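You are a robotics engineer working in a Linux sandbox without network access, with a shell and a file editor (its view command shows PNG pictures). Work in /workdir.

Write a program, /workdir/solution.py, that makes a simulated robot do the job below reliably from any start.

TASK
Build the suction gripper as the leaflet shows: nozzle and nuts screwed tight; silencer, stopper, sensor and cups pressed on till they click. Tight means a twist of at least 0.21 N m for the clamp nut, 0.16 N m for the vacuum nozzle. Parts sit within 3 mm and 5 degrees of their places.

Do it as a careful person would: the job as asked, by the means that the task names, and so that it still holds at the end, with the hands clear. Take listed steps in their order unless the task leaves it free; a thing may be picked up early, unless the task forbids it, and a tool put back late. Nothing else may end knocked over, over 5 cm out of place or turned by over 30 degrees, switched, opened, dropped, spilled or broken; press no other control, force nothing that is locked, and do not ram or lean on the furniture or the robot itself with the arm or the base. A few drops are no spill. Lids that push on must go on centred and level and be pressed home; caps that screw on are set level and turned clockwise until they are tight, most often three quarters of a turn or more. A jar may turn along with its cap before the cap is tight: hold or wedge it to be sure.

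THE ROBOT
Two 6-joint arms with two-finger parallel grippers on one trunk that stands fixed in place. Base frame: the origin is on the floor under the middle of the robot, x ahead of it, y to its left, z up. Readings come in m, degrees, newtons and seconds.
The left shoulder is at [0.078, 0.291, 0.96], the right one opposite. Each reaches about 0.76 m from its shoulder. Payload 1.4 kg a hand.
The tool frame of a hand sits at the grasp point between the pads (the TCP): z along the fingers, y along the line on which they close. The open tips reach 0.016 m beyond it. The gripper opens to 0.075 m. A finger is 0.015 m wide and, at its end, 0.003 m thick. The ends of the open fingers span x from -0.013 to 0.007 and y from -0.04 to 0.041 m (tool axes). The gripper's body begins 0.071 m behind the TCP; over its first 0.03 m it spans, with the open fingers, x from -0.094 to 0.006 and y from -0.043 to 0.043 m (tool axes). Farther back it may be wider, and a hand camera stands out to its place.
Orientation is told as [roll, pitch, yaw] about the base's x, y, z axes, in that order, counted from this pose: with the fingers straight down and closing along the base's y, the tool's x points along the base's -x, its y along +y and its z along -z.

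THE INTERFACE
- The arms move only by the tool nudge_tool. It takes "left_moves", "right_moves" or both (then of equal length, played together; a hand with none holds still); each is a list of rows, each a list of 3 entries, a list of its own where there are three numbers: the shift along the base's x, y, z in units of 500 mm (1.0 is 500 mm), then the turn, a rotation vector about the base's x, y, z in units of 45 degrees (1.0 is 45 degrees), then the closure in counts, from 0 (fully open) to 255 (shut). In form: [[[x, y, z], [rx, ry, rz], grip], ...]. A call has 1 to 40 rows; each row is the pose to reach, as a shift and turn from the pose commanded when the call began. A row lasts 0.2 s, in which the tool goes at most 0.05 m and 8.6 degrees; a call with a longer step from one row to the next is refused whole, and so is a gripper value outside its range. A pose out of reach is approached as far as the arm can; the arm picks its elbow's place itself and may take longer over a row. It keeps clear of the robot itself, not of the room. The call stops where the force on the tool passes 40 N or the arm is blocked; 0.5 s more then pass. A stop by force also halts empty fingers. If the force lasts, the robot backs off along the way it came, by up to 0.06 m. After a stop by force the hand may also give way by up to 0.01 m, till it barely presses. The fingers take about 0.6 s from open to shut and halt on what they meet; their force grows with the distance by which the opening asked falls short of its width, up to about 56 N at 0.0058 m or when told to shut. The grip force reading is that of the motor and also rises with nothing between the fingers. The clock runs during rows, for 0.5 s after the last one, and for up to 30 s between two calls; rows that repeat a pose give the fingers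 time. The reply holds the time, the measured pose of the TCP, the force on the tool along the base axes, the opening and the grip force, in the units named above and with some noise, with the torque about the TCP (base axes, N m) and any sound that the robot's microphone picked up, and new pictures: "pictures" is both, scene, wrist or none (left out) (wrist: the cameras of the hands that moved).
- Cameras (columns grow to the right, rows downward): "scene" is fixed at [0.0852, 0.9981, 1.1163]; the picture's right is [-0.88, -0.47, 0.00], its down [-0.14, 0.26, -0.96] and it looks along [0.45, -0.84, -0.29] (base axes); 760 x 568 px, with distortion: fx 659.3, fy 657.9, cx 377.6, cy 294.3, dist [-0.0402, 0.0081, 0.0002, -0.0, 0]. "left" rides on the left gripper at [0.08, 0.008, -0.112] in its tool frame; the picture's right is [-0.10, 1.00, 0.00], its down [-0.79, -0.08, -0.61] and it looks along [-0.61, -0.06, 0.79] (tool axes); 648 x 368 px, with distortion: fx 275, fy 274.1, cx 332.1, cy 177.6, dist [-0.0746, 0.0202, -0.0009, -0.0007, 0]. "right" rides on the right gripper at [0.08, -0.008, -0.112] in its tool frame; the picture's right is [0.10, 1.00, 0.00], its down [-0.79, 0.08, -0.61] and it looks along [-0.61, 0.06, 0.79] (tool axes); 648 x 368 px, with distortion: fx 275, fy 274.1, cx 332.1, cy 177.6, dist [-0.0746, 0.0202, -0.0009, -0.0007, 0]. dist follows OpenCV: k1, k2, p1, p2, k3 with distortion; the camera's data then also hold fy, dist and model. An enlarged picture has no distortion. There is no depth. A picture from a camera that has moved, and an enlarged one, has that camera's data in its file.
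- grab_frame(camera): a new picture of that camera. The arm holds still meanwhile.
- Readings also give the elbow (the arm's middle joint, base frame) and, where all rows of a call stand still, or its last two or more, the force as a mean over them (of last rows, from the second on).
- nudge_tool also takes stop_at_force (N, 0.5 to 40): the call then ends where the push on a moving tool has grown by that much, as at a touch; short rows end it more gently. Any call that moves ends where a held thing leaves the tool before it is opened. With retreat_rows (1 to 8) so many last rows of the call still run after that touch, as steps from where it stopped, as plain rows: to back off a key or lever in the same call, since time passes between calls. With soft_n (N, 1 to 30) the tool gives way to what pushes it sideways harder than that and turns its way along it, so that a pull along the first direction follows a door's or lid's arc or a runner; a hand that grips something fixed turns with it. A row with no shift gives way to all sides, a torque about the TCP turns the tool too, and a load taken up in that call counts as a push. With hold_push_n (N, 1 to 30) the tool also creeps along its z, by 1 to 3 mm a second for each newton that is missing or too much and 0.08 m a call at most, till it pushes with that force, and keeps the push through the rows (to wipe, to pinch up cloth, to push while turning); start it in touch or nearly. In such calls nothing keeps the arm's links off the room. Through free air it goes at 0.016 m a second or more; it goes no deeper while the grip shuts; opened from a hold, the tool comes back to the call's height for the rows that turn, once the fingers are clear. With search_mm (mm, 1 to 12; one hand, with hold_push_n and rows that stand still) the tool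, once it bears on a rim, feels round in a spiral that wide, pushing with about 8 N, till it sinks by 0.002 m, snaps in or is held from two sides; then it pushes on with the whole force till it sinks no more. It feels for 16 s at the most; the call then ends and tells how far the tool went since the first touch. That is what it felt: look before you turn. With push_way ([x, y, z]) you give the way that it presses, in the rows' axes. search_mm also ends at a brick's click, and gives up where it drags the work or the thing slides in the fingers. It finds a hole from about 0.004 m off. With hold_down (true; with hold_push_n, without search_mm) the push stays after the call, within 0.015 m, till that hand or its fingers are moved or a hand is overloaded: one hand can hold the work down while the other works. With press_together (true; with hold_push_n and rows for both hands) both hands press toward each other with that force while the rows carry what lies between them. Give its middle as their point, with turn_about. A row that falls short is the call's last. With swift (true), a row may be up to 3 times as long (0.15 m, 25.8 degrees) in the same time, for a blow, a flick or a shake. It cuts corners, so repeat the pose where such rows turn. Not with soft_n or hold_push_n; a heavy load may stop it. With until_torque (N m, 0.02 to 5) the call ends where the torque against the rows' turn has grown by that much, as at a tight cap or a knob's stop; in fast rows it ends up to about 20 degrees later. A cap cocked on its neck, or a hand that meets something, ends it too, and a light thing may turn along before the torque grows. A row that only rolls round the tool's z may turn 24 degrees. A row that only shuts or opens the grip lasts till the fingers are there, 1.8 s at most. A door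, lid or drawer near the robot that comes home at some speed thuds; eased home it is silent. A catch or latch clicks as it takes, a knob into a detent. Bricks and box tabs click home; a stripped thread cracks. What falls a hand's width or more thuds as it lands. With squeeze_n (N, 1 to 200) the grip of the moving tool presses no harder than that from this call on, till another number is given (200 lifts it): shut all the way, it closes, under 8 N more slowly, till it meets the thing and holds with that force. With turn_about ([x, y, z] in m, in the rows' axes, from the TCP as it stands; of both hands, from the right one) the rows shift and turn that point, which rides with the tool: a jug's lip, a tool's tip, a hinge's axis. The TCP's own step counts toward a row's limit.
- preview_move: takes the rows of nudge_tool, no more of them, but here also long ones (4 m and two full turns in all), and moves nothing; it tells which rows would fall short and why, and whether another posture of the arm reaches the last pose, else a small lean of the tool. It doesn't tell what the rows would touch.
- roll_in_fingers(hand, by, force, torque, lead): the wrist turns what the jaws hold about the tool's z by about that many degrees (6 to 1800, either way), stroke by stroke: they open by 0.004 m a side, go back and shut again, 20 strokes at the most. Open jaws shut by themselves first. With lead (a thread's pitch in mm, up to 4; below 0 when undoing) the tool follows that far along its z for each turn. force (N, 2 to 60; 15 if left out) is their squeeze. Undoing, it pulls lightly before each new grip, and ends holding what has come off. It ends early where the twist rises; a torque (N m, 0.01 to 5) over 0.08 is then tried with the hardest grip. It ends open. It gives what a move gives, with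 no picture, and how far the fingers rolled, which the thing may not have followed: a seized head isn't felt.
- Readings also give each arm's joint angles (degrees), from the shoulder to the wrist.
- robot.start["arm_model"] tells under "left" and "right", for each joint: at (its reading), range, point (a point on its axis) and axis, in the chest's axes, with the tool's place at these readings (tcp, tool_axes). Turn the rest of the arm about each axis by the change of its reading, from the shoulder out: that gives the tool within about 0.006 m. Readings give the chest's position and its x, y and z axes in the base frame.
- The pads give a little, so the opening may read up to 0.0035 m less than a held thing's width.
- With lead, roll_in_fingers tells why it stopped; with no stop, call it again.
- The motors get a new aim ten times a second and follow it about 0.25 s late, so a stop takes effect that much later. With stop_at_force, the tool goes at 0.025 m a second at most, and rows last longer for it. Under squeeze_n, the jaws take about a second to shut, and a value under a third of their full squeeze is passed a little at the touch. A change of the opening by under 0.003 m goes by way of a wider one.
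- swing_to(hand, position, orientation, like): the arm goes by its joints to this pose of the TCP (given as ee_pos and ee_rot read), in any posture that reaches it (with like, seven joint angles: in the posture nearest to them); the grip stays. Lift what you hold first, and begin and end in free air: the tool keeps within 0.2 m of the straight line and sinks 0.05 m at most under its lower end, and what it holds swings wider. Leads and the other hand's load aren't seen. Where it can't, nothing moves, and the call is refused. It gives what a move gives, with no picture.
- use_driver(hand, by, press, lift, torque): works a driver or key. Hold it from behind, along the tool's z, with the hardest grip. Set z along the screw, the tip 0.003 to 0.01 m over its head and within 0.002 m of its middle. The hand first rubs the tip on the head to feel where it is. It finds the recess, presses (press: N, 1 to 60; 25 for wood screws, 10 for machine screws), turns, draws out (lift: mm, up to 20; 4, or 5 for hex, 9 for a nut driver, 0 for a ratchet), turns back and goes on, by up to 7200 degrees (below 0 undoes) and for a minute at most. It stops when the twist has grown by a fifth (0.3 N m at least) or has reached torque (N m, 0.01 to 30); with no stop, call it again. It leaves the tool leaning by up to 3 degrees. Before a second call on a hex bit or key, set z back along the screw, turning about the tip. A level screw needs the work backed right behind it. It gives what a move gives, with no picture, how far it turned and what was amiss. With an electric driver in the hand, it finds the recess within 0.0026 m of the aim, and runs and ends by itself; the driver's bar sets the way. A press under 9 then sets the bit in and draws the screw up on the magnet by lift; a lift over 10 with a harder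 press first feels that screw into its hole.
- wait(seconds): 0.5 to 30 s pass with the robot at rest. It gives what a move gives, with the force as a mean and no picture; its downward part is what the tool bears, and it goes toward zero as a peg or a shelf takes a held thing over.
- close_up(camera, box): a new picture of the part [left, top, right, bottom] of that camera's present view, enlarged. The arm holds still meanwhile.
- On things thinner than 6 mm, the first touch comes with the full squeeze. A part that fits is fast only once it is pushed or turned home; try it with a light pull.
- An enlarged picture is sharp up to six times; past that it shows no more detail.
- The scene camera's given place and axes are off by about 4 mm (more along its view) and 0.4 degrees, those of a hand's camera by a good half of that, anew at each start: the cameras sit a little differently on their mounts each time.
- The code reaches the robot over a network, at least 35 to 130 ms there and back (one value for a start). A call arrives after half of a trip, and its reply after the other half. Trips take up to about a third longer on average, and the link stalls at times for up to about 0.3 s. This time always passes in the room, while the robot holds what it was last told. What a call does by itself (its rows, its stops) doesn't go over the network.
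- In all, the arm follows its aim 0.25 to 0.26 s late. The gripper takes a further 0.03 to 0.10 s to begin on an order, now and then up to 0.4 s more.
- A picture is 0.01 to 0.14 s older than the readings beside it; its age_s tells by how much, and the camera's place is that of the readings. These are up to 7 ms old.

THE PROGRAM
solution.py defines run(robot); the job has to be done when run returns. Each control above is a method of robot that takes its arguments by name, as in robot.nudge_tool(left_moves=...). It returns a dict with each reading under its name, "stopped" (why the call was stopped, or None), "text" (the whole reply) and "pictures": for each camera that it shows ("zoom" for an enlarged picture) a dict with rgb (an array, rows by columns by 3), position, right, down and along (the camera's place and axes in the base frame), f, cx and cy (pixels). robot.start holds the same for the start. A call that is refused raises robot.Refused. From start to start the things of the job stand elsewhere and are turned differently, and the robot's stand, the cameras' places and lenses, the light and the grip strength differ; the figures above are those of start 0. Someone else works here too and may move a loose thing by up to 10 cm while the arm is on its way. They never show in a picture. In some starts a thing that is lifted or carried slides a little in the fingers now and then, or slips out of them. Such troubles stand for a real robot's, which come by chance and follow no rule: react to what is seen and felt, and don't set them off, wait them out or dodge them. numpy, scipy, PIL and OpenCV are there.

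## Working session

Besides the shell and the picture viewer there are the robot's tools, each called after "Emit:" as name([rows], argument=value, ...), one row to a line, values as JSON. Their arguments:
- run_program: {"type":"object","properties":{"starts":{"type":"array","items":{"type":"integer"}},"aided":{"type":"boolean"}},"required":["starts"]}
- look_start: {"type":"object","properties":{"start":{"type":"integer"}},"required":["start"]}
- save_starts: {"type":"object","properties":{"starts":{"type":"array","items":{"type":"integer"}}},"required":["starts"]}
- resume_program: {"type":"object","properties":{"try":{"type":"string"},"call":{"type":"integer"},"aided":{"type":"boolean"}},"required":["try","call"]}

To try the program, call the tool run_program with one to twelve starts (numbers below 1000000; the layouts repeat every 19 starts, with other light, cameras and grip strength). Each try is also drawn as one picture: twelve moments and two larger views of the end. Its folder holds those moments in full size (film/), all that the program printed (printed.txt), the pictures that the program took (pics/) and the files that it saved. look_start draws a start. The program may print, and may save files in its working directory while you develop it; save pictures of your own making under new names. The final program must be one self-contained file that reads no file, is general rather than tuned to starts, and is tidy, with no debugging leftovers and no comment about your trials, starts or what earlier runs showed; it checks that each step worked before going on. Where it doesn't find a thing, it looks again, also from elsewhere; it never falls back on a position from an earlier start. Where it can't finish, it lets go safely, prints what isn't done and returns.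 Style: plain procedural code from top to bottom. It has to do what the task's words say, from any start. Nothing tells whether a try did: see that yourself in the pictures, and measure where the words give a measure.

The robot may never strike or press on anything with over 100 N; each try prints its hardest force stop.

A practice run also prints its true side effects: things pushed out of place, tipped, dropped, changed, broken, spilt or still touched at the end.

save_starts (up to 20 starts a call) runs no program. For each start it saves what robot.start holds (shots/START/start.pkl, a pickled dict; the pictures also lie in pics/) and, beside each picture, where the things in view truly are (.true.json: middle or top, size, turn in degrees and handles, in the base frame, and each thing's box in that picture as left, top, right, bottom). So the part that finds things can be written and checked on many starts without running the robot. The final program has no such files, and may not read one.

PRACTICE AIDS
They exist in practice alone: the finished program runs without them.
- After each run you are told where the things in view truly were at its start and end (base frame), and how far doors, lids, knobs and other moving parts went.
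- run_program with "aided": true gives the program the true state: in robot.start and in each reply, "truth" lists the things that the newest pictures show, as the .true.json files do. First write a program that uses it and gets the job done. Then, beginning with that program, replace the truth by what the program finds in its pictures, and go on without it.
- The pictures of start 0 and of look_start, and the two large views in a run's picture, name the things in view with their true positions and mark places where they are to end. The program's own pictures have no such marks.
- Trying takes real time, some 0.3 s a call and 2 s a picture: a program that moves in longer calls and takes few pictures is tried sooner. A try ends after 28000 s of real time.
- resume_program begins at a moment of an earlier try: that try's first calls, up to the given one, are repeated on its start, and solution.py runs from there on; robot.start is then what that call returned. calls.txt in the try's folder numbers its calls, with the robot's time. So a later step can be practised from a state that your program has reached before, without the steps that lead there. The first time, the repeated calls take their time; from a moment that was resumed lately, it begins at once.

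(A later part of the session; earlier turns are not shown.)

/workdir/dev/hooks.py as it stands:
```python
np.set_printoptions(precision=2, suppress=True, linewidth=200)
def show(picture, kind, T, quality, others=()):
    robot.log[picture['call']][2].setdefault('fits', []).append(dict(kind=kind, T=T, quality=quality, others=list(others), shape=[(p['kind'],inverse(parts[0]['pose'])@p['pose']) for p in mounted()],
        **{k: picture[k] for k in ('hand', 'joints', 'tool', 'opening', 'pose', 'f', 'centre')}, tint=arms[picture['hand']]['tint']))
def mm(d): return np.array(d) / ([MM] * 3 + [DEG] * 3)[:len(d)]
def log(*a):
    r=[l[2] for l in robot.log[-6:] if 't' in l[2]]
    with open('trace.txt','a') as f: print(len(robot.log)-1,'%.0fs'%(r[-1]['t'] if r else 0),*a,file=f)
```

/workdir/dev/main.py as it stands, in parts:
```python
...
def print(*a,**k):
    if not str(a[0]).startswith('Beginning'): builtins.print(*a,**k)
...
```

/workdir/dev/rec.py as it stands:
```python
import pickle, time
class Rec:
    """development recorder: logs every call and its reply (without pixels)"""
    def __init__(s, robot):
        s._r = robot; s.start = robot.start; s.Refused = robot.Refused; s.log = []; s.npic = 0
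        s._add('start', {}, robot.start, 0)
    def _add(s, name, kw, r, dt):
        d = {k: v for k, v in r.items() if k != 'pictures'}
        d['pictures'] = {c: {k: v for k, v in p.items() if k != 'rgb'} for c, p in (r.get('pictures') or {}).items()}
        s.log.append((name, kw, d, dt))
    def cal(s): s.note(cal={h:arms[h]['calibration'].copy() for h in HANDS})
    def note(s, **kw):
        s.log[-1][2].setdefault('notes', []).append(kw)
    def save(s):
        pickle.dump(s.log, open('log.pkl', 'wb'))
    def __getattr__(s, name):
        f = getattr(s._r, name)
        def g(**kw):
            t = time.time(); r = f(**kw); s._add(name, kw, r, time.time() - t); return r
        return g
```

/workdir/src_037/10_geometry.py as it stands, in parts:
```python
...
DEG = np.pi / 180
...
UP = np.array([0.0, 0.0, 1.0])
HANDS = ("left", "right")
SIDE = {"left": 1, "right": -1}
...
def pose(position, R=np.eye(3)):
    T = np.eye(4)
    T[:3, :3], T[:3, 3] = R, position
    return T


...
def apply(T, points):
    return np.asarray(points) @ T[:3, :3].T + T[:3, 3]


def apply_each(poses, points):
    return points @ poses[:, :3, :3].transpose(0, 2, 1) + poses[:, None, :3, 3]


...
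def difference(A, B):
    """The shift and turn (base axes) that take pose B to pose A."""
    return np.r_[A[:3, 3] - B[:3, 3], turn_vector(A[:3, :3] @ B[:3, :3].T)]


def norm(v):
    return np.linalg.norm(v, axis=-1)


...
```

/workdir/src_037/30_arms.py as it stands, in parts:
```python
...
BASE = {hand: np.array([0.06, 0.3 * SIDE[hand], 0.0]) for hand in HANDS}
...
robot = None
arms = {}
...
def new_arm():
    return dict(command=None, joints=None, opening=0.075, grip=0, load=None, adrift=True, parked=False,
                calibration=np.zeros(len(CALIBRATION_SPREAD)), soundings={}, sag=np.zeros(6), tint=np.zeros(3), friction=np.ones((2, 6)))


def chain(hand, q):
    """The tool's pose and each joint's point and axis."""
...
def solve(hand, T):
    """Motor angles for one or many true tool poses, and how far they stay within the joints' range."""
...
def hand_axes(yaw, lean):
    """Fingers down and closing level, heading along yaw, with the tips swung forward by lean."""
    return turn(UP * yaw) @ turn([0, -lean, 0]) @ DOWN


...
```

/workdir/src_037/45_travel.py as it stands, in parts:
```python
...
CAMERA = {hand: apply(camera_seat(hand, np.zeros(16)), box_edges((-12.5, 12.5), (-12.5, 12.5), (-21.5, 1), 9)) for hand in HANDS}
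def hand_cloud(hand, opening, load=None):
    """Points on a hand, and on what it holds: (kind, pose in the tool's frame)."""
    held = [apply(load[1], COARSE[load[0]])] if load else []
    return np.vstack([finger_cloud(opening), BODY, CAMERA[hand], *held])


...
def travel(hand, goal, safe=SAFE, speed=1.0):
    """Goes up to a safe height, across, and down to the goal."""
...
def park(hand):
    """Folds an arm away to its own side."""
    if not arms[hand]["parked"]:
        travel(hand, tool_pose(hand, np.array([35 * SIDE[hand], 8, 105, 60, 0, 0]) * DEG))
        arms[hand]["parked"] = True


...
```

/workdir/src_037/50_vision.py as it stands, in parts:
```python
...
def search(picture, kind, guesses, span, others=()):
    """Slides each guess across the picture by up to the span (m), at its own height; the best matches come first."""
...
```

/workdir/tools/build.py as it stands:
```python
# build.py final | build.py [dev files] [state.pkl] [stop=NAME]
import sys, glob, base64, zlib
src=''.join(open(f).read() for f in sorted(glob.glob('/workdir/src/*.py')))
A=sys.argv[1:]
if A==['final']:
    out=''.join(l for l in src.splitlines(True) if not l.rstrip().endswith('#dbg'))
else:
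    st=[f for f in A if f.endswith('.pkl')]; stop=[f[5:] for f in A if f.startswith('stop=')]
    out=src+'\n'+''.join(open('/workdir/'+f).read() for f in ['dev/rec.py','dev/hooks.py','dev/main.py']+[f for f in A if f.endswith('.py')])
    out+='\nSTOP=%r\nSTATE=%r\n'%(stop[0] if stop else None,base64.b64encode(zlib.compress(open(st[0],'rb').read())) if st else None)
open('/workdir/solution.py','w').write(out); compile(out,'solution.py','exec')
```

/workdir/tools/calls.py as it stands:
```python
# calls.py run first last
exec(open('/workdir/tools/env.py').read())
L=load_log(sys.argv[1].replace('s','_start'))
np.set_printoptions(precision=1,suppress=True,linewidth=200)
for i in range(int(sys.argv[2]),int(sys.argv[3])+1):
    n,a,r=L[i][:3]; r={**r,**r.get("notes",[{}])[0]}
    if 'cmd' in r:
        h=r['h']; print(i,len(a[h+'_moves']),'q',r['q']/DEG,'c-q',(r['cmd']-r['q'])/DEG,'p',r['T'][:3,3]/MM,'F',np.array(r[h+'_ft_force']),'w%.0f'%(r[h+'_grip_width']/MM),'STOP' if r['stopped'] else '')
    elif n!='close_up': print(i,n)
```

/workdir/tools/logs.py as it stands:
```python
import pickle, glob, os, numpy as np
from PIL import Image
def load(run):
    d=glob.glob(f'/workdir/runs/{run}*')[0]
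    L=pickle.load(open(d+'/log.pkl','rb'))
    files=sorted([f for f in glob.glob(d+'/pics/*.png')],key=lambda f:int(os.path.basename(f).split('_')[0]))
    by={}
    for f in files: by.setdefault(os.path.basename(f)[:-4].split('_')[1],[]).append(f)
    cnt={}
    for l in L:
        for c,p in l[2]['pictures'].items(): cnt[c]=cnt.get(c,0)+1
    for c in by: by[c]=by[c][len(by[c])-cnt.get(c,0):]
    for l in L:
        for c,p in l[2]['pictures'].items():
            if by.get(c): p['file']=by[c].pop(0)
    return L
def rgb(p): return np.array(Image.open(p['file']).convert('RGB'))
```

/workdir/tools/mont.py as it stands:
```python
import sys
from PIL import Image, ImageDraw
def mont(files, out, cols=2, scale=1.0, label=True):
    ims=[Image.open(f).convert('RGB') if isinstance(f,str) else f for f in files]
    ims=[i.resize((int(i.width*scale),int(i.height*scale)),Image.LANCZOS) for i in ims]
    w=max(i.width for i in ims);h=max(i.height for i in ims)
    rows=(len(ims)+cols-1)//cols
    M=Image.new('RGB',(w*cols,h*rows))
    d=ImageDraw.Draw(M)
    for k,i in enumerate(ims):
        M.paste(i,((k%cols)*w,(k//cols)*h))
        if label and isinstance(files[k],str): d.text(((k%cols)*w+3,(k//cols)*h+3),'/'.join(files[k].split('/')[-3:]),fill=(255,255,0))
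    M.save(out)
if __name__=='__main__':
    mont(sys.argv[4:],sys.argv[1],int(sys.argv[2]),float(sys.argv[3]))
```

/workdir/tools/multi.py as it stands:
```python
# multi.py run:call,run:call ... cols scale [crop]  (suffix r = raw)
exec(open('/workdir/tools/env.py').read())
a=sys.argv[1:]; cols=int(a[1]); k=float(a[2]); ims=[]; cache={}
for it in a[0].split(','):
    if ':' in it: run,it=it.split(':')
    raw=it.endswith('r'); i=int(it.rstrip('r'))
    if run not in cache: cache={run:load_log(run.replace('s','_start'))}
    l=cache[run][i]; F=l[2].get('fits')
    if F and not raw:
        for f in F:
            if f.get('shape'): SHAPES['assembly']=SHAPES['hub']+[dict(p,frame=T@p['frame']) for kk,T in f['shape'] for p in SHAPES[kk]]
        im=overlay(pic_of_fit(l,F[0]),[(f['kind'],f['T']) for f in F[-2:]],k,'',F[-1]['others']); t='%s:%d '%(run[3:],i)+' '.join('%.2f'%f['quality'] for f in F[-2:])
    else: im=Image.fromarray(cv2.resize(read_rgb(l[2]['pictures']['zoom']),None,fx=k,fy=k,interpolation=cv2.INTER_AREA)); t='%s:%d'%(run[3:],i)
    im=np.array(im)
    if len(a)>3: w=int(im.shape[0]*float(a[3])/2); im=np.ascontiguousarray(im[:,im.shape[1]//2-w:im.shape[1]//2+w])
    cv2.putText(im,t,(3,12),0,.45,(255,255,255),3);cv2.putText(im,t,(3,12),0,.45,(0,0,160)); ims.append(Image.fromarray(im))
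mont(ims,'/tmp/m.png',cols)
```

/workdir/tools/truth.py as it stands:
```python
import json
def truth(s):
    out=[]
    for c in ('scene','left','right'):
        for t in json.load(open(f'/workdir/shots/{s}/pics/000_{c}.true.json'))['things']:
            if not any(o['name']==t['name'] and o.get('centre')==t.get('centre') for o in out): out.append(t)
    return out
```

```bash
cd /workdir && python3 tools/calls.py 037s131 1414 1422 | cut -c1-140; awk '$1>=1439' runs/037_start131/trace.txt | grep -v "stand \[\|checkpoint\|sounded\|seen\|patches\| try" | cut -c1-130 | head -24; echo 135; awk '$1>=1370 && $1<=1400' runs/037_start135/trace.txt | grep -v sounded| cut -c1-110; echo 136; awk '$1>=1015 && $1<=1046' runs/037_start136/trace.txt | grep -v sounded| cut -c1-110; python3 tools/calls.py 037s136 1036 1044 | cut -c1-140
```

```text
1414 2 q [49.7 49.2 59.7 63.3 -0.8 -3.4] c-q [-0.1 -0.3 -0.4  0.1 -0.2  0.1] p [359.2  59.8 865.7] F [-1.8 -2.3 -1.7] w58 
1415 19 q [-22.8  -8.9 146.1  23.9  17.2  35.2] c-q [-0.   0.  -0.3 -0.2  0.2 -0.1] p [ 294.9 -368.6  847.5] F [ 0.3  0.2 -1.1] w58 
1417 9 q [-22.8  -2.2 150.9  12.4  17.2  35.2] c-q [-0.1  4.7  1.1 -6.3  0.2 -0. ] p [ 293.6 -368.1  811. ] F [ 0.2 -0.1  3. ] w58 
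1419 10 q [-22.9  -2.4 151.5  12.9  17.2  35.2] c-q [  0.   10.5   2.4 -14.2   0.2  -0.1] p [ 288.5 -366.   809.2] F [0.1 0.1 4.1] w58 
1420 4 q [-22.8  -4.1 153.2  13.8  18.4  35.1] c-q [ -0.   11.1   1.5 -14.8  -0.9   0.1] p [ 278.5 -358.2  808.3] F [0.4 1.5 2.6] w58 
1421 4 q [-22.8  -4.6 153.8  14.9  18.4  35.1] c-q [ -0.   11.8   1.1 -16.4  -1.    0.1] p [ 271.5 -355.2  806.7] F [1.3 2.  2. ] w58 
1422 4 q [-22.8  -5.3 155.2  15.6  18.4  35. ] c-q [ -0.   12.6  -0.3 -17.2  -1.    0.1] p [ 261.6 -351.   803.5] F [ 0.5 -0.4  2.7] w58 
 [0.95 0.9  0.16]
 [0.95 0.41 0.2 ]]
 [0.95 0.9  0.16]
 [0.95 0.22 0.21]]
 [0.95 0.9  0.15]
 [0.95 0.9  0.2 ]]
1439 2962s TROUBLE the right arm does not come to its place
1440 2964s adrift right [  0.22   4.99   0.49 -15.77  -0.26   0.38] [-23.    -8.13 150.47  28.91  18.22  34.96]
1441 2965s adrift right [  0.19   2.33  -2.48 -12.86  -0.34   0.44] [-23.   -11.79 147.5   35.55  18.22  34.96]
1442 2966s pick cup [ 0.3  -0.37  0.74] {'hand': 'right', 'lean': 28, 'rank': 0} 3.6
1444 2969s adrift right [ -0.    -6.59 -10.36  17.     0.     0.  ] [-23.07 -20.69 139.55  65.82  18.53  34.53]
1444 2969s TROUBLE it found no way there; nothing moved
1445 2970s pick cup [ 0.3  -0.37  0.74] {'hand': 'right', 'lean': 28, 'rank': 0} 5.2
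1447 2972s adrift right [  0.13 -12.28 -13.56  26.67  -0.06   0.  ] [-23.06 -20.68 139.54  65.79  18.54  34.52]
1451 2978s adrift right [ 0.14  3.82  1.73 -5.71 -0.1  -0.25] [-22.64   2.54 152.48   5.82  17.31  34.84]
1453 2979s adrift right [  0.25   9.82   3.2  -13.92  -0.13  -0.05] [-22.56   7.93 154.36  -1.51  17.28  34.76]
1473 3002s TROUBLE the right arm does not come to its place
1474 3004s adrift right [  0.2    3.35  -0.43 -15.3   -0.42   0.38] [-22.89  -7.48 150.74  29.83  18.    34.17]
1475 3005s adrift right [ 0.2  -0.89 -3.81 -7.65 -0.42  0.38] [-22.89 -11.72 147.37  37.47  18.    34.17]
1476 3006s pick cup [ 0.3  -0.37  0.74] {'hand': 'right', 'lean': 28, 'rank': 0} 5.6
1478 3008s adrift right [ -0.    -8.89 -12.08  21.03   0.     0.  ] [-23.1  -19.72 139.09  66.16  18.42  33.78]
1478 3008s TROUBLE it found no way there; nothing moved
1480 3011s adrift right [  0.13 -16.84 -17.54  34.97  -0.06  -0.12] [-23.1  -20.42 136.82  69.12  18.42  33.78]
 [0.95 0.9  0.16]
135
1377 2772s   aim 0.56 [-0.3   0.48 -0.17  0.02  0.03  0.05]
1381 2779s   from [0. 0. 0.]
1381 2779s   at [ 0.86  0.88 12.87  0.4  -0.06 -0.01]
1382 2781s   at [ 0.56 -0.56  2.27 -0.14  0.14 -0.08]
1382 2781s   at [ 0.56 -0.56  2.27 -0.14  0.14 -0.08]
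1383 2783s   at [ 0.91  0.57  2.25  0.09 -0.14 -0.07]
1383 2783s   at [ 0.91  0.57  2.25  0.09 -0.14 -0.07]
1383 2783s   at [ 0.91  0.57  2.25  0.09 -0.14 -0.07]
1383 2783s   at [ 0.91  0.57  2.25  0.09 -0.14 -0.07]
1384 2784s   press 4 [ 0.17 -0.02  1.46  0.04 -0.05  0.  ]
1385 2786s   press 8 [-0.67 -0.25  0.37 -0.09 -0.01  0.16]
1386 2787s   press 11 [-0.99 -0.48 -0.81 -0.16  0.08  0.27]
1387 2788s   press 14 [-1.63 -1.33 -1.59 -0.38  0.21  0.34]
1388 2789s   press 18 [-2.93 -2.06 -3.07 -0.75  0.39  0.62]
1389 2791s TROUBLE the right arm was stopped: stopped in row 3 (right hand): the arm was blocked (hand on some
1396 2804s   in hand 0.56 [-0.02 -0.07 -0.13  0.05 -0.24 -0.1 ]
136
1018 2040s == checkpoint 9
1018 2040s pick nut [ 0.26 -0.16  0.74] {'hand': 'right', 'lean': 14, 'rank': 0} 2.0
1021 2046s   seen nut 0.84 [-0.04 -0.06 -0.61 -0.04  0.07  4.36]
1023 2049s   seen nut 0.80 [-0.95  0.25  0.53 -0.04  0.07  6.43]
1024 2050s adrift right [-0.09  4.1   1.57 -5.81  0.18 -0.14] [ 35.13  16.01 144.5    5.38   1.11  -0.75]
1044 2075s TROUBLE the right arm does not come to its place
1045 2076s adrift right [ 0.01 -8.67 -1.96  2.02  0.1  -0.26] [ 35.12   9.86 142.13  25.39   1.18  -0.76]
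1046 2077s adrift right [  0.09 -18.13  -7.78  17.04   0.08  -0.24] [ 35.12   0.4  136.29  40.71   1.18  -0.76
1046 2077s stand [ 0.4  -0.01] -95 cost 0.4 []
1036 4 q [ 35.4  16.  143.5  17.5   1.2  -0.4] c-q [ -0.3  -1.7   0.9 -10.6   0.1  -0.3] p [ 226.  -183.5  763.4] F [-0.2 -0.1  2.3] w45 
1037 4 q [ 34.9  16.3 144.1  17.1   1.1  -0.4] c-q [  0.2  -1.7   0.4 -10.5   0.1  -0.3] p [ 224.  -187.5  761.3] F [-0.5 -1.3  2. ] w45 
1038 4 q [ 35.3  16.6 144.1  17.1   1.2  -0.5] c-q [ -0.1  -2.    0.3 -10.3  -0.   -0.2] p [ 221.9 -186.8  760.4] F [-2.7 -2.   1.4] w45 
1039 4 q [ 35.3  15.9 144.1  17.    1.1  -0.6] c-q [ -0.2  -1.4   0.2 -10.1  -0.   -0.1] p [ 224.2 -185.3  762.5] F [-0.1  0.   2.7] w45 
1040 4 q [ 34.8  16.6 144.1  17.    1.2  -0.3] c-q [  0.3  -1.9   0.3 -10.3  -0.   -0.3] p [ 223.5 -187.9  760.4] F [-1.2  0.8  2.5] w45 
1041 4 q [ 35.1  16.2 144.1  17.1   1.2  -0.4] c-q [  0.1  -1.7   0.2 -10.2   0.   -0.3] p [ 223.6 -186.6  761.5] F [-0.9 -2.2  1.9] w45 
1042 4 q [ 35.1  16.2 144.1  17.    1.2  -0.4] c-q [  0.   -1.6   0.2 -10.2   0.   -0.3] p [ 223.8 -186.6  761.5] F [ 0.1 -0.3  2.8] w45 
1043 4 q [ 35.2  16.4 144.1  17.1   1.2  -0.6] c-q [ -0.   -1.8   0.3 -10.3   0.   -0.1] p [ 223.1 -186.6  761. ] F [-0.1 -1.9  2. ] w45 
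1044 4 q [ 35.1  16.5 144.1  16.7   1.2  -0.8] c-q [ 0.1 -2.   0.2 -9.9 -0.1  0. ] p [ 223.7 -186.2  760.3] F [-1.4 -1.   2.9] w45 
```

```bash
cd /workdir; cat > tools/selfc.py <<'E'
exec(open('/workdir/tools/env.py').read())
import glob
ok=[];bad=[]
for d in sorted(glob.glob('runs/0[23]*_*')):
    try: L=load_log(d[5:])
    except Exception: continue
    fine={'left':True,'right':True}
    for i,l in enumerate(L):
        r=l[2]
        if l[0]=='swing_to': fine[l[1]['hand']]=True
        n=r.get('note',r)
        if 'cmd' not in n: continue
        h=n['h']; e=np.abs(n['cmd']-n['q']).max()/DEG
        if n['q'][2]<110*DEG: continue
        if e<2.5: ok.append((h,n['q']))
        elif e>4 and fine[h] and norm(np.array(r[h+'_ft_force']))<8: bad.append((h,n['q'],d[5:],i,n['cmd'])); fine[h]=False
pickle.dump((ok,bad),open('/tmp/sc.pkl','wb'))
E
sed -n 1,30p dev/rec.py | grep -n "note" ; python3 tools/selfc.py; cat > /tmp/q.py <<'E'
exec(open('/workdir/tools/env.py').read())
ok,bad=pickle.load(open('/tmp/sc.pkl','rb'))
def feats(h,q):
    T,P,A=chain(h,q); c=apply(T,[.08,.008*SIDE[h],-.112])
    return np.r_[c[0],c[1]*SIDE[h],c[2],norm(c[:2]-BASE[h][:2]),norm(P[5][:2]-BASE[h][:2]),P[5][2],q[2],q[3]]
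O=np.array([feats(*o) for o in ok]); print(len(O))
B=np.array([feats(*b[:2]) for b in bad])
for b,f in zip(bad,B): print(b[2:4],b[0],(b[1]/DEG).round(0),f[:6].round(3))
im=np.full((420,1260,3),255,'u1')
for k,(a,b,x0,y0,s) in enumerate([(3,2,.05,.8,2000),(0,1,.05,.05,900),(6,7,1.9,-.3,250)]):
    for F,col,r in((O,(0,0,200),1),(B,(255,0,0),3)):
        for f in F:
            x=(f[a]-x0)*s
            if x<415: cv2.circle(im,(int(k*420+x),int(419-(f[b]-y0)*s)),r,col,-1)
    im[:,k*420]=0
Image.fromarray(im).save('/tmp/m.png')
E
python3 /tmp/q.py
```

```text
11:    def cal(s): s.note(cal={h:arms[h]['calibration'].copy() for h in HANDS})
12:    def note(s, **kw):
13:        s.log[-1][2].setdefault('notes', []).append(kw)
0
```

```bash
cd /workdir && sed -i "s/n=r.get('note',r)/n=(r.get('notes') or [{}])[0]/" tools/selfc.py && python3 tools/selfc.py; python3 /tmp/q.py | grep -v "start131', 1[5-9]" | head -30
```

```text
7854
('022_start43', 465) left [  0.  16. 136.  -5.   0.  -1.] [0.29 0.31 0.85 0.23 0.32 0.94]
('032_start79', 1150) right [ 41.  29. 114.   8.   1.  -4.] [0.28 0.1  0.86 0.3  0.4  0.94]
('033_start78', 458) left [ 29.  19. 138. -26.  -0.  -0.] [0.3  0.44 0.83 0.28 0.34 0.94]
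('037_start131', 1417) right [-23.  -2. 151.  12.  17.  35.] [0.17 0.41 0.87 0.16 0.22 0.94]
('037_start131', 1451) right [-23.  -1. 151.  12.  17.  35.] [0.17 0.41 0.87 0.16 0.23 0.94]
('037_start136', 1024) right [ 35.  12. 143.  11.   1.  -1.] [0.18 0.22 0.87 0.14 0.26 0.92]
```

View /tmp/m.png

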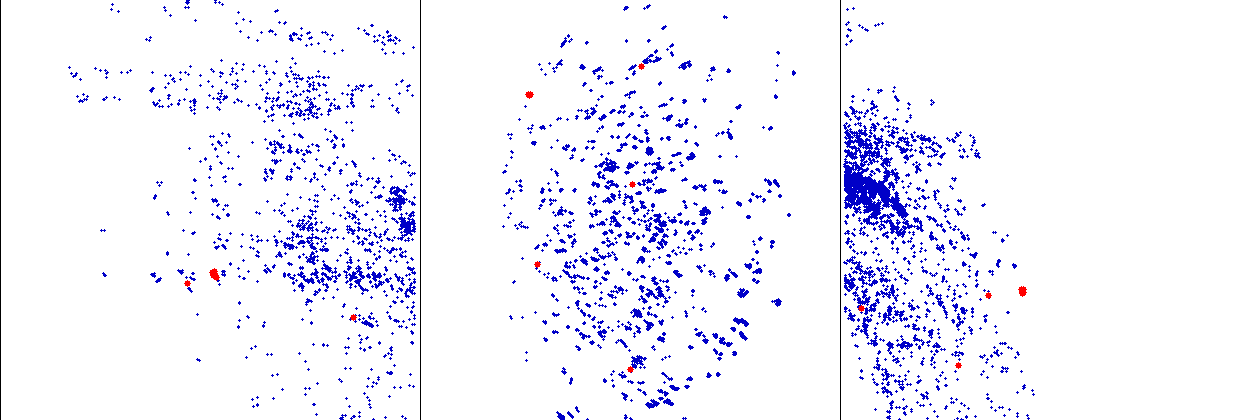

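```bash
cd /workdir && cat > dev/selfmap.py <<'E'
def build():
    out=[]; h='right'
    park('left')
    for b in (-60,-23,0,35,60):
        c=BASE[h]+.38*np.array([np.cos(b*DEG),np.sin(b*DEG),0])+UP*.88
        travel(h,pose(c,hand_axes(b*DEG,10*DEG)))
        start=chain(h,arms[h]['command'])[0]
        for lean,yaw in ((-30,0),(0,0),(0,90),(0,-90),(14,0),(28,0),(28,40),(28,-40),(45,0)):
            for z in (.755,.79,.85,.92):
                Ts=[pose(BASE[h]+r*np.array([np.cos(b*DEG),np.sin(b*DEG),0])+UP*z,hand_axes((b+yaw)*DEG,lean*DEG)) for r in np.arange(.38,.13,-.01)]
                rows=[[(d[:3]/.5).tolist(),(d[3:]/(45*DEG)).tolist(),arms[h]['grip']] for d in (difference(T,start) for T in Ts)]
                try: t=robot.preview_move(right_moves=rows)['text']
                except robot.Refused as e: t='REF '+str(e)
                out.append((b,lean,yaw,z,Ts,t))
    pickle.dump(out,open('selfmap.pkl','wb'))
    raise KeyboardInterrupt
E
python3 tools/build.py dev/selfmap.py
```

```text
(no output)
```

Emit:
run_program(starts=[131])

```text
start 131: the program ran to its end; ended at 38 s after 190 calls; force stops 0; side effects: none; picture: runs/038_start131/film.png
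truly, at the start (base frame, m): hub plate middle [0.531, 0.03, 0.759], turned 90.0 degrees; long arm middle [0.69, 0.204, 0.76], turned -149.0 degrees; long arm middle [0.568, 0.34, 0.76], turned -156.0 degrees; short arm middle [0.383, 0.229, 0.76], turned -29.0 degrees; short arm middle [0.34, 0.336, 0.76], turned 99.0 degrees; clamp nut middle [0.513, 0.201, 0.747], turned -47.0 degrees; suction cup middle [0.406, -0.097, 0.753], turned -23.0 degrees; clamp nut middle [0.367, -0.015, 0.747], turned 114.0 degrees; suction cup middle [0.29, -0.251, 0.753], turned -95.0 degrees; clamp nut middle [0.305, 0.068, 0.747], turned 47.0 degrees; suction cup middle [0.291, -0.369, 0.753], turned -145.0 degrees; clamp nut middle [0.32, -0.089, 0.747], turned 101.0 degrees; suction cup middle [0.531, -0.251, 0.754], turned 99.0 degrees; vacuum nozzle middle [0.652, -0.214, 0.757], turned 89.0 degrees; silencer middle [0.571, -0.149, 0.752], turned 20.0 degrees; sheet sensor middle [0.478, -0.258, 0.769], turned 118.0 degrees
truly, at the end (base frame, m): hub plate middle [0.531, 0.03, 0.759], turned 90.0 degrees; long arm middle [0.69, 0.204, 0.76], turned -149.0 degrees; long arm middle [0.568, 0.34, 0.76], turned -156.0 degrees; short arm middle [0.383, 0.229, 0.76], turned -29.0 degrees; short arm middle [0.34, 0.336, 0.76], turned 99.0 degrees; suction cup middle [0.406, -0.097, 0.753], turned -23.0 degrees; clamp nut middle [0.367, -0.015, 0.747], turned 114.0 degrees; suction cup middle [0.29, -0.251, 0.753], turned -95.0 degrees; clamp nut middle [0.305, 0.068, 0.747], turned 47.0 degrees; suction cup middle [0.291, -0.369, 0.753], turned -145.0 degrees; clamp nut middle [0.32, -0.089, 0.747], turned 101.0 degrees; suction cup middle [0.531, -0.251, 0.754], turned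 99.0 degrees; vacuum nozzle middle [0.652, -0.214, 0.757], turned 89.0 degrees; silencer middle [0.571, -0.149, 0.752], turned 20.0 degrees; sheet sensor middle [0.478, -0.258, 0.769], turned 118.0 degrees; blanking stopper middle [0.487, -0.337, 0.752], turned -125.0 degrees
troubles 0
```

```bash
cd /workdir && python3 -c "
import pickle
o=pickle.load(open('runs/038_start131/selfmap.pkl','rb'))
for x in o:
    if x[:4] in ((-23,28,40,.79),(35,14,0,.755),(0,0,0,.92)): print(x[:4],x[5][:700])
"
```

```text
(-23, 28, 40, 0.79) right hand would fall short: row 15, 16, 17, 18, 19, 20, 21, 22, 23, 24, 25 (row 15: the arm would meet the robot's body; short by 0.01 m and 0.0 degrees; no clear posture reaches the last pose from here; it does with the tool turned by [-9.0, 29.0, 0.0] degrees about the base axes)
(0, 0, 0, 0.92) every row is in reach
(35, 14, 0, 0.755) right hand would fall short: row 14, 15, 16, 17, 18, 19, 20, 21, 22, 23, 24, 25 (row 14: the arm would meet the robot's body; short by 0.006 m and 0.0 degrees; no clear posture reaches the last pose from here)
```

```bash
cd /workdir && cat > /tmp/q.py <<'E'
exec(open('/workdir/tools/env.py').read())
import re
for h in HANDS: arms[h]=new_arm()
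o=pickle.load(open('runs/038_start131/selfmap.pkl','rb'))
G=[];B=[]
for b,lean,yaw,z,Ts,t in o:
    m=re.search(r"\(row (\d+): (.*?);",t)
    k=int(m[1])-1 if m else len(Ts)
    if t.startswith('REF'): continue
    G+=Ts[:k]
    if m and 'body' in m[2]: B.append(Ts[k])
    elif m: pass
G=np.array(G);B=np.array(B); print(len(G),len(B))
def f(T):
    c=apply_each(T,CAMERA['right']); m=c.mean(1)
    return np.c_[c[...,0].min(1),m[:,2],-m[:,1]]
im=np.full((400,1000,3),255,'u1')
for k,(a,b,x0,y0,s) in enumerate([(0,1,0,.76,1400),(0,2,0,0,600)]):
    for F,col,r in((f(G),(0,0,200),1),(f(B),(255,0,0),2)):
        for p in F:
            x=(p[a]-x0)*2000
            if 0<x<495: cv2.circle(im,(int(k*500+x),int(399-(p[b]-y0)*s)),r,col,-1)
    for x in (0,.1,.16,.2): im[:,k*500+int(x*2000)]=160
for z in (.8,.9,1): im[int(399-(z-.76)*1400),:500]=160
Image.fromarray(im).save('/tmp/m.png')
pickle.dump((G,B),open('/tmp/gb.pkl','wb'))
E
python3 /tmp/q.py
```

```text
2739 132
```

View /tmp/m.png

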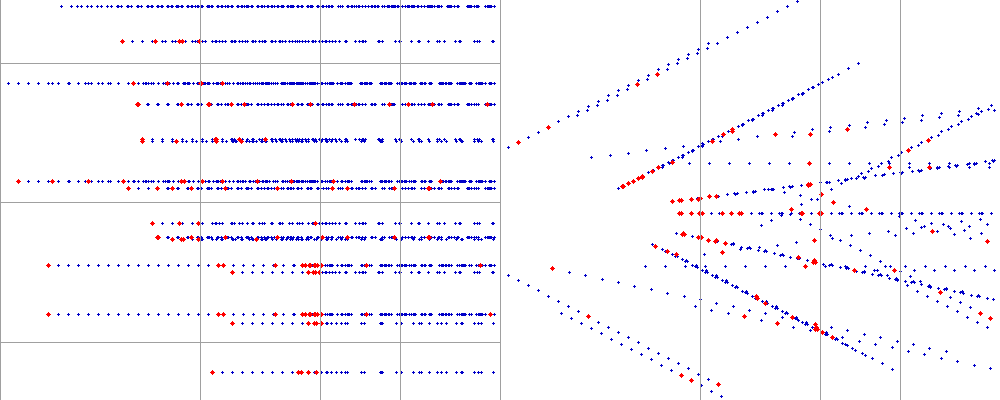

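```bash
cd /workdir && cat > /tmp/q.py <<'E'
exec(open('/workdir/tools/env.py').read())
for h in HANDS: arms[h]=new_arm()
G,B=pickle.load(open('/tmp/gb.pkl','rb'))
cl=hand_cloud('right',.05)
def okk(T):
    q,room=solve('right',T); P=apply_each(T,cl)
    return (room>0)&(np.maximum(P[...,0]-.16,P[...,2]-.93).min(-1)>0),q
a,q=okk(B)
for T,qq in zip(B[a],q[a]): print(T[:3,3].round(3),(qq/DEG).round(0),apply(T,cl)[:,0].min().round(3))
a,q=okk(G); print(a.mean(), 'max elbow ok', np.percentile(q[a,2]/DEG,[99,100]), 'min wrist', q[a,3].min()/DEG)
E
python3 /tmp/q.py
```

```text
[ 0.21 -0.36  0.85] [-23.  -6. 142.  45.  -0.   0.] 0.105
[ 0.22 -0.37  0.76] [ -8.  10. 158.  13.  -0.  75.] 0.164
[ 0.22 -0.37  0.79] [ -8.  -1. 155.  26.  -0.  75.] 0.164
[ 0.22 -0.37  0.92] [-23. -26. 137.  55.   0.   0.] 0.09
[ 0.24 -0.38  0.92] [-23. -33. 143.  42.   0.   0.] 0.1
[ 0.22 -0.3   0.85] [  0.  -6. 142.  45.  -0.   0.] 0.116
[ 0.22 -0.3   0.76] [ 15.   8. 160.  13.  -0.  75.] 0.166
[ 0.22 -0.3   0.79] [ 15.  -3. 157.  26.  -0.  75.] 0.166
[ 0.22 -0.3   0.76] [-15.   8. 160.  13.  -0. -75.] 0.166
[ 0.22 -0.3   0.79] [-15.  -3. 157.  26.  -0. -75.] 0.166
[ 0.23 -0.3   0.92] [  0. -26. 137.  55.  -0.   0.] 0.1
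[ 0.26 -0.3   0.92] [  0. -33. 143.  42.  -0.   0.] 0.111
[ 0.27 -0.16  0.76] [ 45.  21. 139.  20.  -0.  80.] 0.168
[ 0.27 -0.16  0.79] [ 45.  14. 137.  29.  -0.  80.] 0.168
[ 0.2  -0.2   0.92] [ 35. -26. 137.  55.   0.   0.] 0.091
[ 0.22 -0.18  0.92] [ 35. -33. 143.  42.  -0.   0.] 0.101
[ 0.22 -0.18  0.76] [ 27.   6. 164.  -9.  21.  45.] 0.16
[ 0.22 -0.18  0.79] [ 27.  -7. 162.   6.  21.  45.] 0.16
[ 0.21 -0.03  0.76] [ 60.  36. 113.  31.  -0.  -0.] 0.161
[ 0.22 -0.02  0.79] [ 60.  33. 108.  39.  -0.   0.] 0.166
[ 0.23 -0.01  0.76] [ 55.  27. 132.   1.  19.  41.] 0.17
[ 0.23 -0.01  0.79] [ 55.  18. 132.   9.  19.  41.] 0.165
0.7101131799926981 max elbow ok [159.87 164.51] min wrist -51.174336808676664
```

```bash
cd /workdir && cat > /tmp/q.py <<'E'
exec(open('/workdir/tools/env.py').read())
L=load_log('037_start131')
r=L[1417][2]; print([k for k in r if not k.startswith('left')]); print(r.get('text','')[:900])
L=load_log('037_start135'); print(L[1389][2]['stopped'])
E
python3 /tmp/q.py; awk '$1>=1355 && $1<=1440' runs/037_start135/trace.txt | grep "pick\|press\|heard\|aim\|width" | cut -c1-110; python3 tools/calls.py 037s135 1383 1389 | cut -c1-140; python3 - <<'E'
import glob,re,collections
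R=collections.defaultdict(list)
for d in sorted(glob.glob('/workdir/runs/03[27]_*')):
    pend=False
    for l in open(d+'/trace.txt'):
        m=re.search(r'pick (\w+)',l)
        if m: k=m[1]; pend=False
        if 'heard snap' in l: pend=True
        m=re.search(r'press (\d+)',l)
        if m and pend: R[k].append(int(m[1])); pend=False
for k,v in R.items(): print(k,sorted(collections.Counter(v).items()))
E
```

```text
['stopped', 'text', 't', 'right_ee_pos', 'right_ee_rot', 'right_ft_force', 'right_ft_torque', 'right_grip_width', 'right_gripper_force', 'right_joint angles', 'right_elbow', 'right hand out of reach, approached as far as the arm can', "right joints allow a turn about the tool's z of", 'chest position', 'chest axes', 'pictures', 'notes']
t: 2938.1
left_ee_pos: [0.2985, 0.4678, 0.938]
left_ee_rot: [-0.1, -7.2, 35.2]
left_ft_force: [-0.6, -0.4, 0.2]
left_ft_torque: [0.0, 0.0, 0.01]
left_grip_width: 0.0395
left_gripper_force: 0.0
left_joint angles: [-35.1, 7.9, 0.0, 104.9, 60.0, 89.9, 0.0]
left_elbow: [0.1059, 0.3321, 1.221]
right_ee_pos: [0.2836, -0.367, 0.8065]
right_ee_rot: [2.7, -25.2, 14.6]
right_ft_force: [0.2, -0.1, 3.0]
right_ft_torque: [0.01, 0.08, -0.05]
right_grip_width: 0.0575
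right_gripper_force: 0.1
right_joint angles: [-22.8, -2.2, 0.0, 150.9, 12.4, 72.8, -35.2]
right_elbow: [0.0692, -0.3039, 1.224]
right hand out of reach, approached as far as the arm can: row 5 (row 5: the arm would meet the robot's body; short by 0.009 m and 0.0 degrees)
right joints allow a turn about the tool's z of: [150.0, -80.0]
chest position: [0.0, 0.0001, 0.9599]
chest axes: [[1.0, 0.0, 0.0], [0.0, 1.0, 0.0], [0.0, 0.0, 1.0]]
stopped in row 3 (right hand): the arm was blocked (hand on something outside); the commanded pose is now the measured one
1357 2741s   width 17.7 [-0.24 -0.43  0.61  0.1  -0.32 -0.16]
1364 2754s   aim 0.53 [-0.09 -0.04 -0.19  0.01  0.03 -0.16]
1377 2772s   aim 0.56 [-0.3   0.48 -0.17  0.02  0.03  0.05]
1384 2784s   press 4 [ 0.17 -0.02  1.46  0.04 -0.05  0.  ]
1385 2786s   press 8 [-0.67 -0.25  0.37 -0.09 -0.01  0.16]
1386 2787s   press 11 [-0.99 -0.48 -0.81 -0.16  0.08  0.27]
1387 2788s   press 14 [-1.63 -1.33 -1.59 -0.38  0.21  0.34]
1388 2789s   press 18 [-2.93 -2.06 -3.07 -0.75  0.39  0.62]
1404 2818s pick sensor [ 0.48 -0.2   0.74] {'hand': 'right', 'lean': 28, 'rank': 0} 3.4
1414 2833s   width 17.7 [-0.29 -0.29  0.14 -0.08  0.25 -0.13]
1421 2848s   aim 0.59 [-0.79  0.33 -0.18  0.04  0.02 -0.02]
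1427 2856s   aim 0.56 [ 0.63 -0.44 -0.17  0.05  0.03 -0.06]
1431 2867s heard snap
1435 2873s heard pop
1383 6 q [ 52.8  63.2  54.4  34.5  -6.9 -12.3] c-q [ 0.   0.1  0.2 -0.7  0.1 -0. ] p [413.3 152.1 782.3] F [2.2 4.9 2.3] w18 
1384 3 q [ 52.8  63.1  54.7  34.3  -6.8 -12.3] c-q [ 0.   1.5  0.5  1.7  0.3 -0. ] p [412.6 151.6 781.5] F [6.  8.4 5. ] w18 
1385 3 q [ 52.9  63.1  54.9  34.2  -6.8 -12.2] c-q [-0.   3.1  1.3  3.5  0.5 -0.1] p [411.8 151.4 780.4] F [4.3 6.7 8.1] w18 
1386 3 q [ 52.9  63.2  55.   34.2  -6.7 -12.1] c-q [-0.   4.2  1.9  4.9  0.6 -0.2] p [411.5 151.1 779.3] F [ 4.   5.5 10.6] w18 
1387 3 q [ 52.9  63.2  55.   34.3  -6.7 -12. ] c-q [-0.   5.4  2.5  6.   0.8 -0.3] p [410.8 150.3 778.5] F [ 1.3  1.3 13.2] w18 
1388 3 q [ 52.9  63.4  55.   34.6  -6.7 -11.8] c-q [-0.1  6.8  3.5  7.5  1.  -0.5] p [409.5 149.6 777. ] F [-0.1 -0.2 16.6] w18 
1389 3 q [ 52.9  63.3  54.6  34.3  -6.9 -11.4] c-q [-0.1  8.5  4.8  9.6  1.5 -0.9] p [412.6 151.7 780.4] F [1.7 1.8 1.7] w18 STOP
cup [(4, 8), (8, 36), (11, 2)]
stopper [(4, 3), (8, 5), (11, 2), (14, 1)]
sensor [(4, 3), (8, 10)]
silencer [(4, 1), (8, 10), (11, 1)]
```

```bash
cd /workdir && cat runs/0[23]*/trace.txt | grep heard | cut -d' ' -f3- | sort | uniq -c; grep "heard" runs/0[23]*/trace.txt | grep -v "heard snap$" | head -20; awk '$1>=1427 && $1<=1445' runs/037_start135/trace.txt | grep -v sounded| uniq | cut -c1-110; python3 tools/calls.py 037s135 1428 1440 | cut -c1-140
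```

```text
      3 heard pop
    324 heard snap
runs/032_start87/trace.txt:1560 3103s heard pop
runs/037_start135/trace.txt:1339 2702s heard pop
runs/037_start135/trace.txt:1435 2873s heard pop
1427 2856s   aim 0.56 [ 0.63 -0.44 -0.17  0.05  0.03 -0.06]
1429 2860s   from [0. 0. 0.]
1429 2860s   at [ 1.42  1.76 14.64  0.58 -0.28  0.13]
1430 2862s   at [-0.08  0.15  7.84  0.04  0.02  0.13]
1431 2867s heard snap
1431 2867s   at [-0.96  0.32 -0.78 -0.03  0.23  0.81]
1432 2868s   at [-0.21  0.69 -0.39  0.14  0.12  0.48]
1435 2873s heard pop
1440 2886s   seen assembly 0.79 [ 1.42 -2.29  0.71  0.02  0.06  0.37]
1441 2886s   inspect sensor 0.70 [ 0.1   0.02  0.02 -0.02  0.   -0.  ]
1442 2892s == checkpoint 13
1442 2892s pick cup [ 0.49 -0.36  0.74] {'hand': 'right', 'lean': 0, 'rank': 0} 0.6
1428 4 q [ 54.   66.8  44.1  45.4 -15.4 -32.2] c-q [ 0.  -0.4  0.  -0.2 -0.2 -0.1] p [412.9 153.6 793. ] F [-4.8 -7.8 -0.1] w18 
1429 4 q [ 54.   66.8  43.8  45.6 -15.4 -32.2] c-q [ 0.  -0.4  0.1 -0.3 -0.1 -0.1] p [413.5 153.7 794.3] F [-5.2 -7.4 -1.3] w18 
1430 9 q [ 54.   67.5  43.9  45.5 -15.5 -32.2] c-q [-0.   1.9 -0.2  0.   0.1  0. ] p [412.2 152.5 787.5] F [-2.5 -3.7  2.8] w18 
1431 19 q [ 54.   68.   44.8  44.1 -15.1 -31.6] c-q [ 0.   0.8 -0.   2.5  0.1 -0.7] p [411.5 152.7 778.9] F [0.6 0.  0.3] w18 
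1432 6 q [ 54.   68.   44.8  44.  -15.2 -31.9] c-q [ 0.  -0.2 -0.  -0.3 -0.4 -0.4] p [412.1 152.9 779.3] F [ 1.8  3.4 -0.7] w18 
1433 3 q [ 54.   68.   44.8  44.  -15.2 -31.9] c-q [ 0.  -0.4 -0.1 -0.1  0.  -0. ] p [412.2 152.9 779.4] F [-0.9 -0.6 -1.6] w18 
1434 2 q [ 54.1  68.   44.6  44.1 -15.1 -32. ] c-q [-0.1 -0.4  0.  -0.3 -0.1  0. ] p [411.6 153.7 780.1] F [-2.5 -4.3 -1.8] w30 
1435 8 q [ 54.1  66.5  40.4  49.6 -15.1 -31.9] c-q [ 0.  -0.4  0.2 -0.1  0.  -0.1] p [412.5 154.8 812.3] F [5.  6.1 0.6] w30 
1436 7 q [ 54.1  62.2  42.   50.8 -15.1 -31.9] c-q [ 0.  -0.5 -0.4 -0.2 -0.  -0.1] p [410.8 152.7 842.9] F [ 0.8  1.6 -0.4] w30 
1437 20 q [-23.6  14.7  96.7  58.8  -2.4  -4.1] c-q [ 0.2 -0.8  0.2  0.7  1.   0.5] p [ 365.4 -436.2  941.6] F [ 6.  -1.6  1.3] w30 
1438 6 q [-35.    8.  104.7  60.2  -0.2  -0.1] c-q [-0.  -0.2  0.2 -0.3  0.2  0.1] p [ 299.7 -467.   943. ] F [-0.2 -1.1  0.4] w30 
1439 17 q [-28.4  39.5  76.7  63.5  -0.9  -0.1] c-q [-0.1 -0.2 -0.2 -0.4  0.5  0. ] p [401.7 116.2 869.3] F [-1.8  0.5 -1.2] w39 
```

```bash
cd /workdir && awk '$1>=1300 && $1<=1347' runs/037_start135/trace.txt | grep "pick\|heard\|press\|inspect\|from" | cut -c1-110; python3 tools/calls.py 037s135 1334 1341 | cut -c1-140; echo; awk '$1>=1510 && $1<=1570' runs/032_start87/trace.txt | grep "pick\|heard\|press\|inspect\|from" | cut -c1-110; python3 tools/calls.py 032s87 1555 1562 | cut -c1-140; python3 tools/multi.py 037s135:1427r,1441r,1440r 3 0.55; python3 - <<'E'
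exec(open('/workdir/tools/env.py').read())
L=load_log('037_start135')
for i in (1339,1431,1435): print([l for l in L[i][2]['text'].split('\n') if 'heard' in l or 'pop' in l])
E
```

```text
1306 2641s   inspect silencer 0.49 [ 0.18  0.13  0.03 -0.01 -0.    0.  ]
1307 2646s pick stopper [ 0.54 -0.25  0.74] {'hand': 'right', 'lean': 14, 'rank': 0} 2.0
1332 2691s   from [0. 0. 0.]
1335 2696s   press 4 [-0.51 -0.07  0.24  0.24  0.07  0.11]
1336 2698s   press 8 [-1.04 -0.1  -1.26  0.11  0.14  0.14]
1337 2699s   press 11 [-1.23 -0.25 -1.85  0.09  0.19  0.2 ]
1338 2700s heard snap
1338 2700s   press 14 [-1.6   0.11 -2.85  0.06  0.14  0.52]
1339 2702s heard pop
1347 2717s   inspect stopper 0.89 [-0.01  0.16 -0.11 -0.01 -0.03 -0.  ]
1334 8 q [48.  61.8 56.8 48.1  5.1 20.4] c-q [ 0.1  0.4 -0.6 -0.1 -0.2 -0.1] p [400.3  80.1 773.6] F [3.  3.3 0.8] w16 
1335 3 q [48.  61.8 57.  48.1  5.1 20.4] c-q [ 0.   1.5 -0.2  0.7 -0.2 -0.1] p [399.6  80.  772.6] F [0.4 0.5 3.5] w16 
1336 3 q [48.1 62.  56.9 48.   5.1 20.4] c-q [-0.   2.7  0.6  1.1 -0.1 -0.1] p [399.   80.  771.1] F [-6.4 -7.2  6.1] w16 
1337 3 q [48.1 62.  57.  48.   5.1 20.4] c-q [-0.   3.7  1.1  1.4 -0.2 -0.2] p [398.9  79.8 770.5] F [-1.8 -2.   8. ] w16 
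1338 3 q [48.1 62.1 57.1 47.9  5.1 20.7] c-q [-0.1  4.7  1.6  1.7 -0.1 -0.4] p [398.5  80.2 769.5] F [ 1.8  1.1 12.8] w16 
1339 3 q [48.  61.9 56.9 48.   5.3 21. ] c-q [ 0.1 -0.  -0.2 -0.1 -0.2 -0.3] p [399.6  80.5 772.1] F [-1.4 -2.8 -0.9] w16 
1340 2 q [48.  61.9 56.9 48.   5.3 21. ] c-q [ 0.1 -0.  -0.2 -0.1 -0.2 -0.4] p [399.7  80.6 772.2] F [0.2 1.8 0.1] w29 
1341 8 q [48.1 59.4 54.9 52.4  5.3 21.1] c-q [-0.   0.1 -1.1  0.6 -0.  -0.1] p [398.9  80.4 801.5] F [ 2.   2.1 -1.1] w29 

1519 3038s   inspect long 0.48 [-0.09  0.22  0.33  0.04  0.04  0.33]
1538 3069s   from [0. 0. 0.]
1559 3102s heard snap
1560 3103s heard pop
1562 3106s   from [ 0.66  1.75 -1.39]
1564 3113s heard snap
1555 4 q [66.3 72.  24.5 53.9 -2.3  3. ] c-q [ 0.  -1.1  2.8 -1.5 -0.1  0. ] p [312.  241.6 833.6] F [2.1 3.1 1.4] w39 
1556 4 q [66.3 74.5 18.4 56.8 -2.4  3. ] c-q [ 0.  -2.4  6.4 -2.8 -0.  -0. ] p [313.9 245.1 838.9] F [-1.2 -2.9  2.2] w39 
1557 4 q [66.3 76.3 17.6 57.9 -2.4  3. ] c-q [-0.  -1.5  1.6 -0.6 -0.1  0. ] p [311.1 240.2 824. ] F [-0.6 -1.1 -0.6] w39 
1558 4 q [66.2 76.6 16.  59.4 -2.   3. ] c-q [ 0.  -0.9  1.5 -1.1 -0.3  0. ] p [310.6 238.9 828. ] F [ 0.4  1.1 -0.8] w39 
1559 4 q [66.2 76.5 19.3 57.1 -2.2  3. ] c-q [-0.  -0.1 -3.4  2.  -0.   0. ] p [310.3 237.3 813.6] F [ 1.3  3.  -3.9] w39 
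1560 4 q [66.2 75.8 19.1 58.  -2.1  3. ] c-q [ 0.  -0.8 -0.2 -0.4 -0.2  0.1] p [309.6 236.1 820.6] F [-0.4  0.2 -1.2] w39 
1561 4 q [66.2 75.1 19.1 57.9 -2.1  3. ] c-q [ 0.  -0.1 -0.1 -0.4 -0.2 -0. ] p [310.6 237.9 828. ] F [ 1.3  3.2 -0.4] w39 
1562 5 q [66.1 74.7 20.8 56.5 -2.1  3. ] c-q [ 0.1  0.2 -1.6  0.8 -0.1  0. ] p [311.1 238.4 823.9] F [ 1.8  5.8 -0.3] w39 
['heard: pop']
['heard: snap']
['heard: pop']
```

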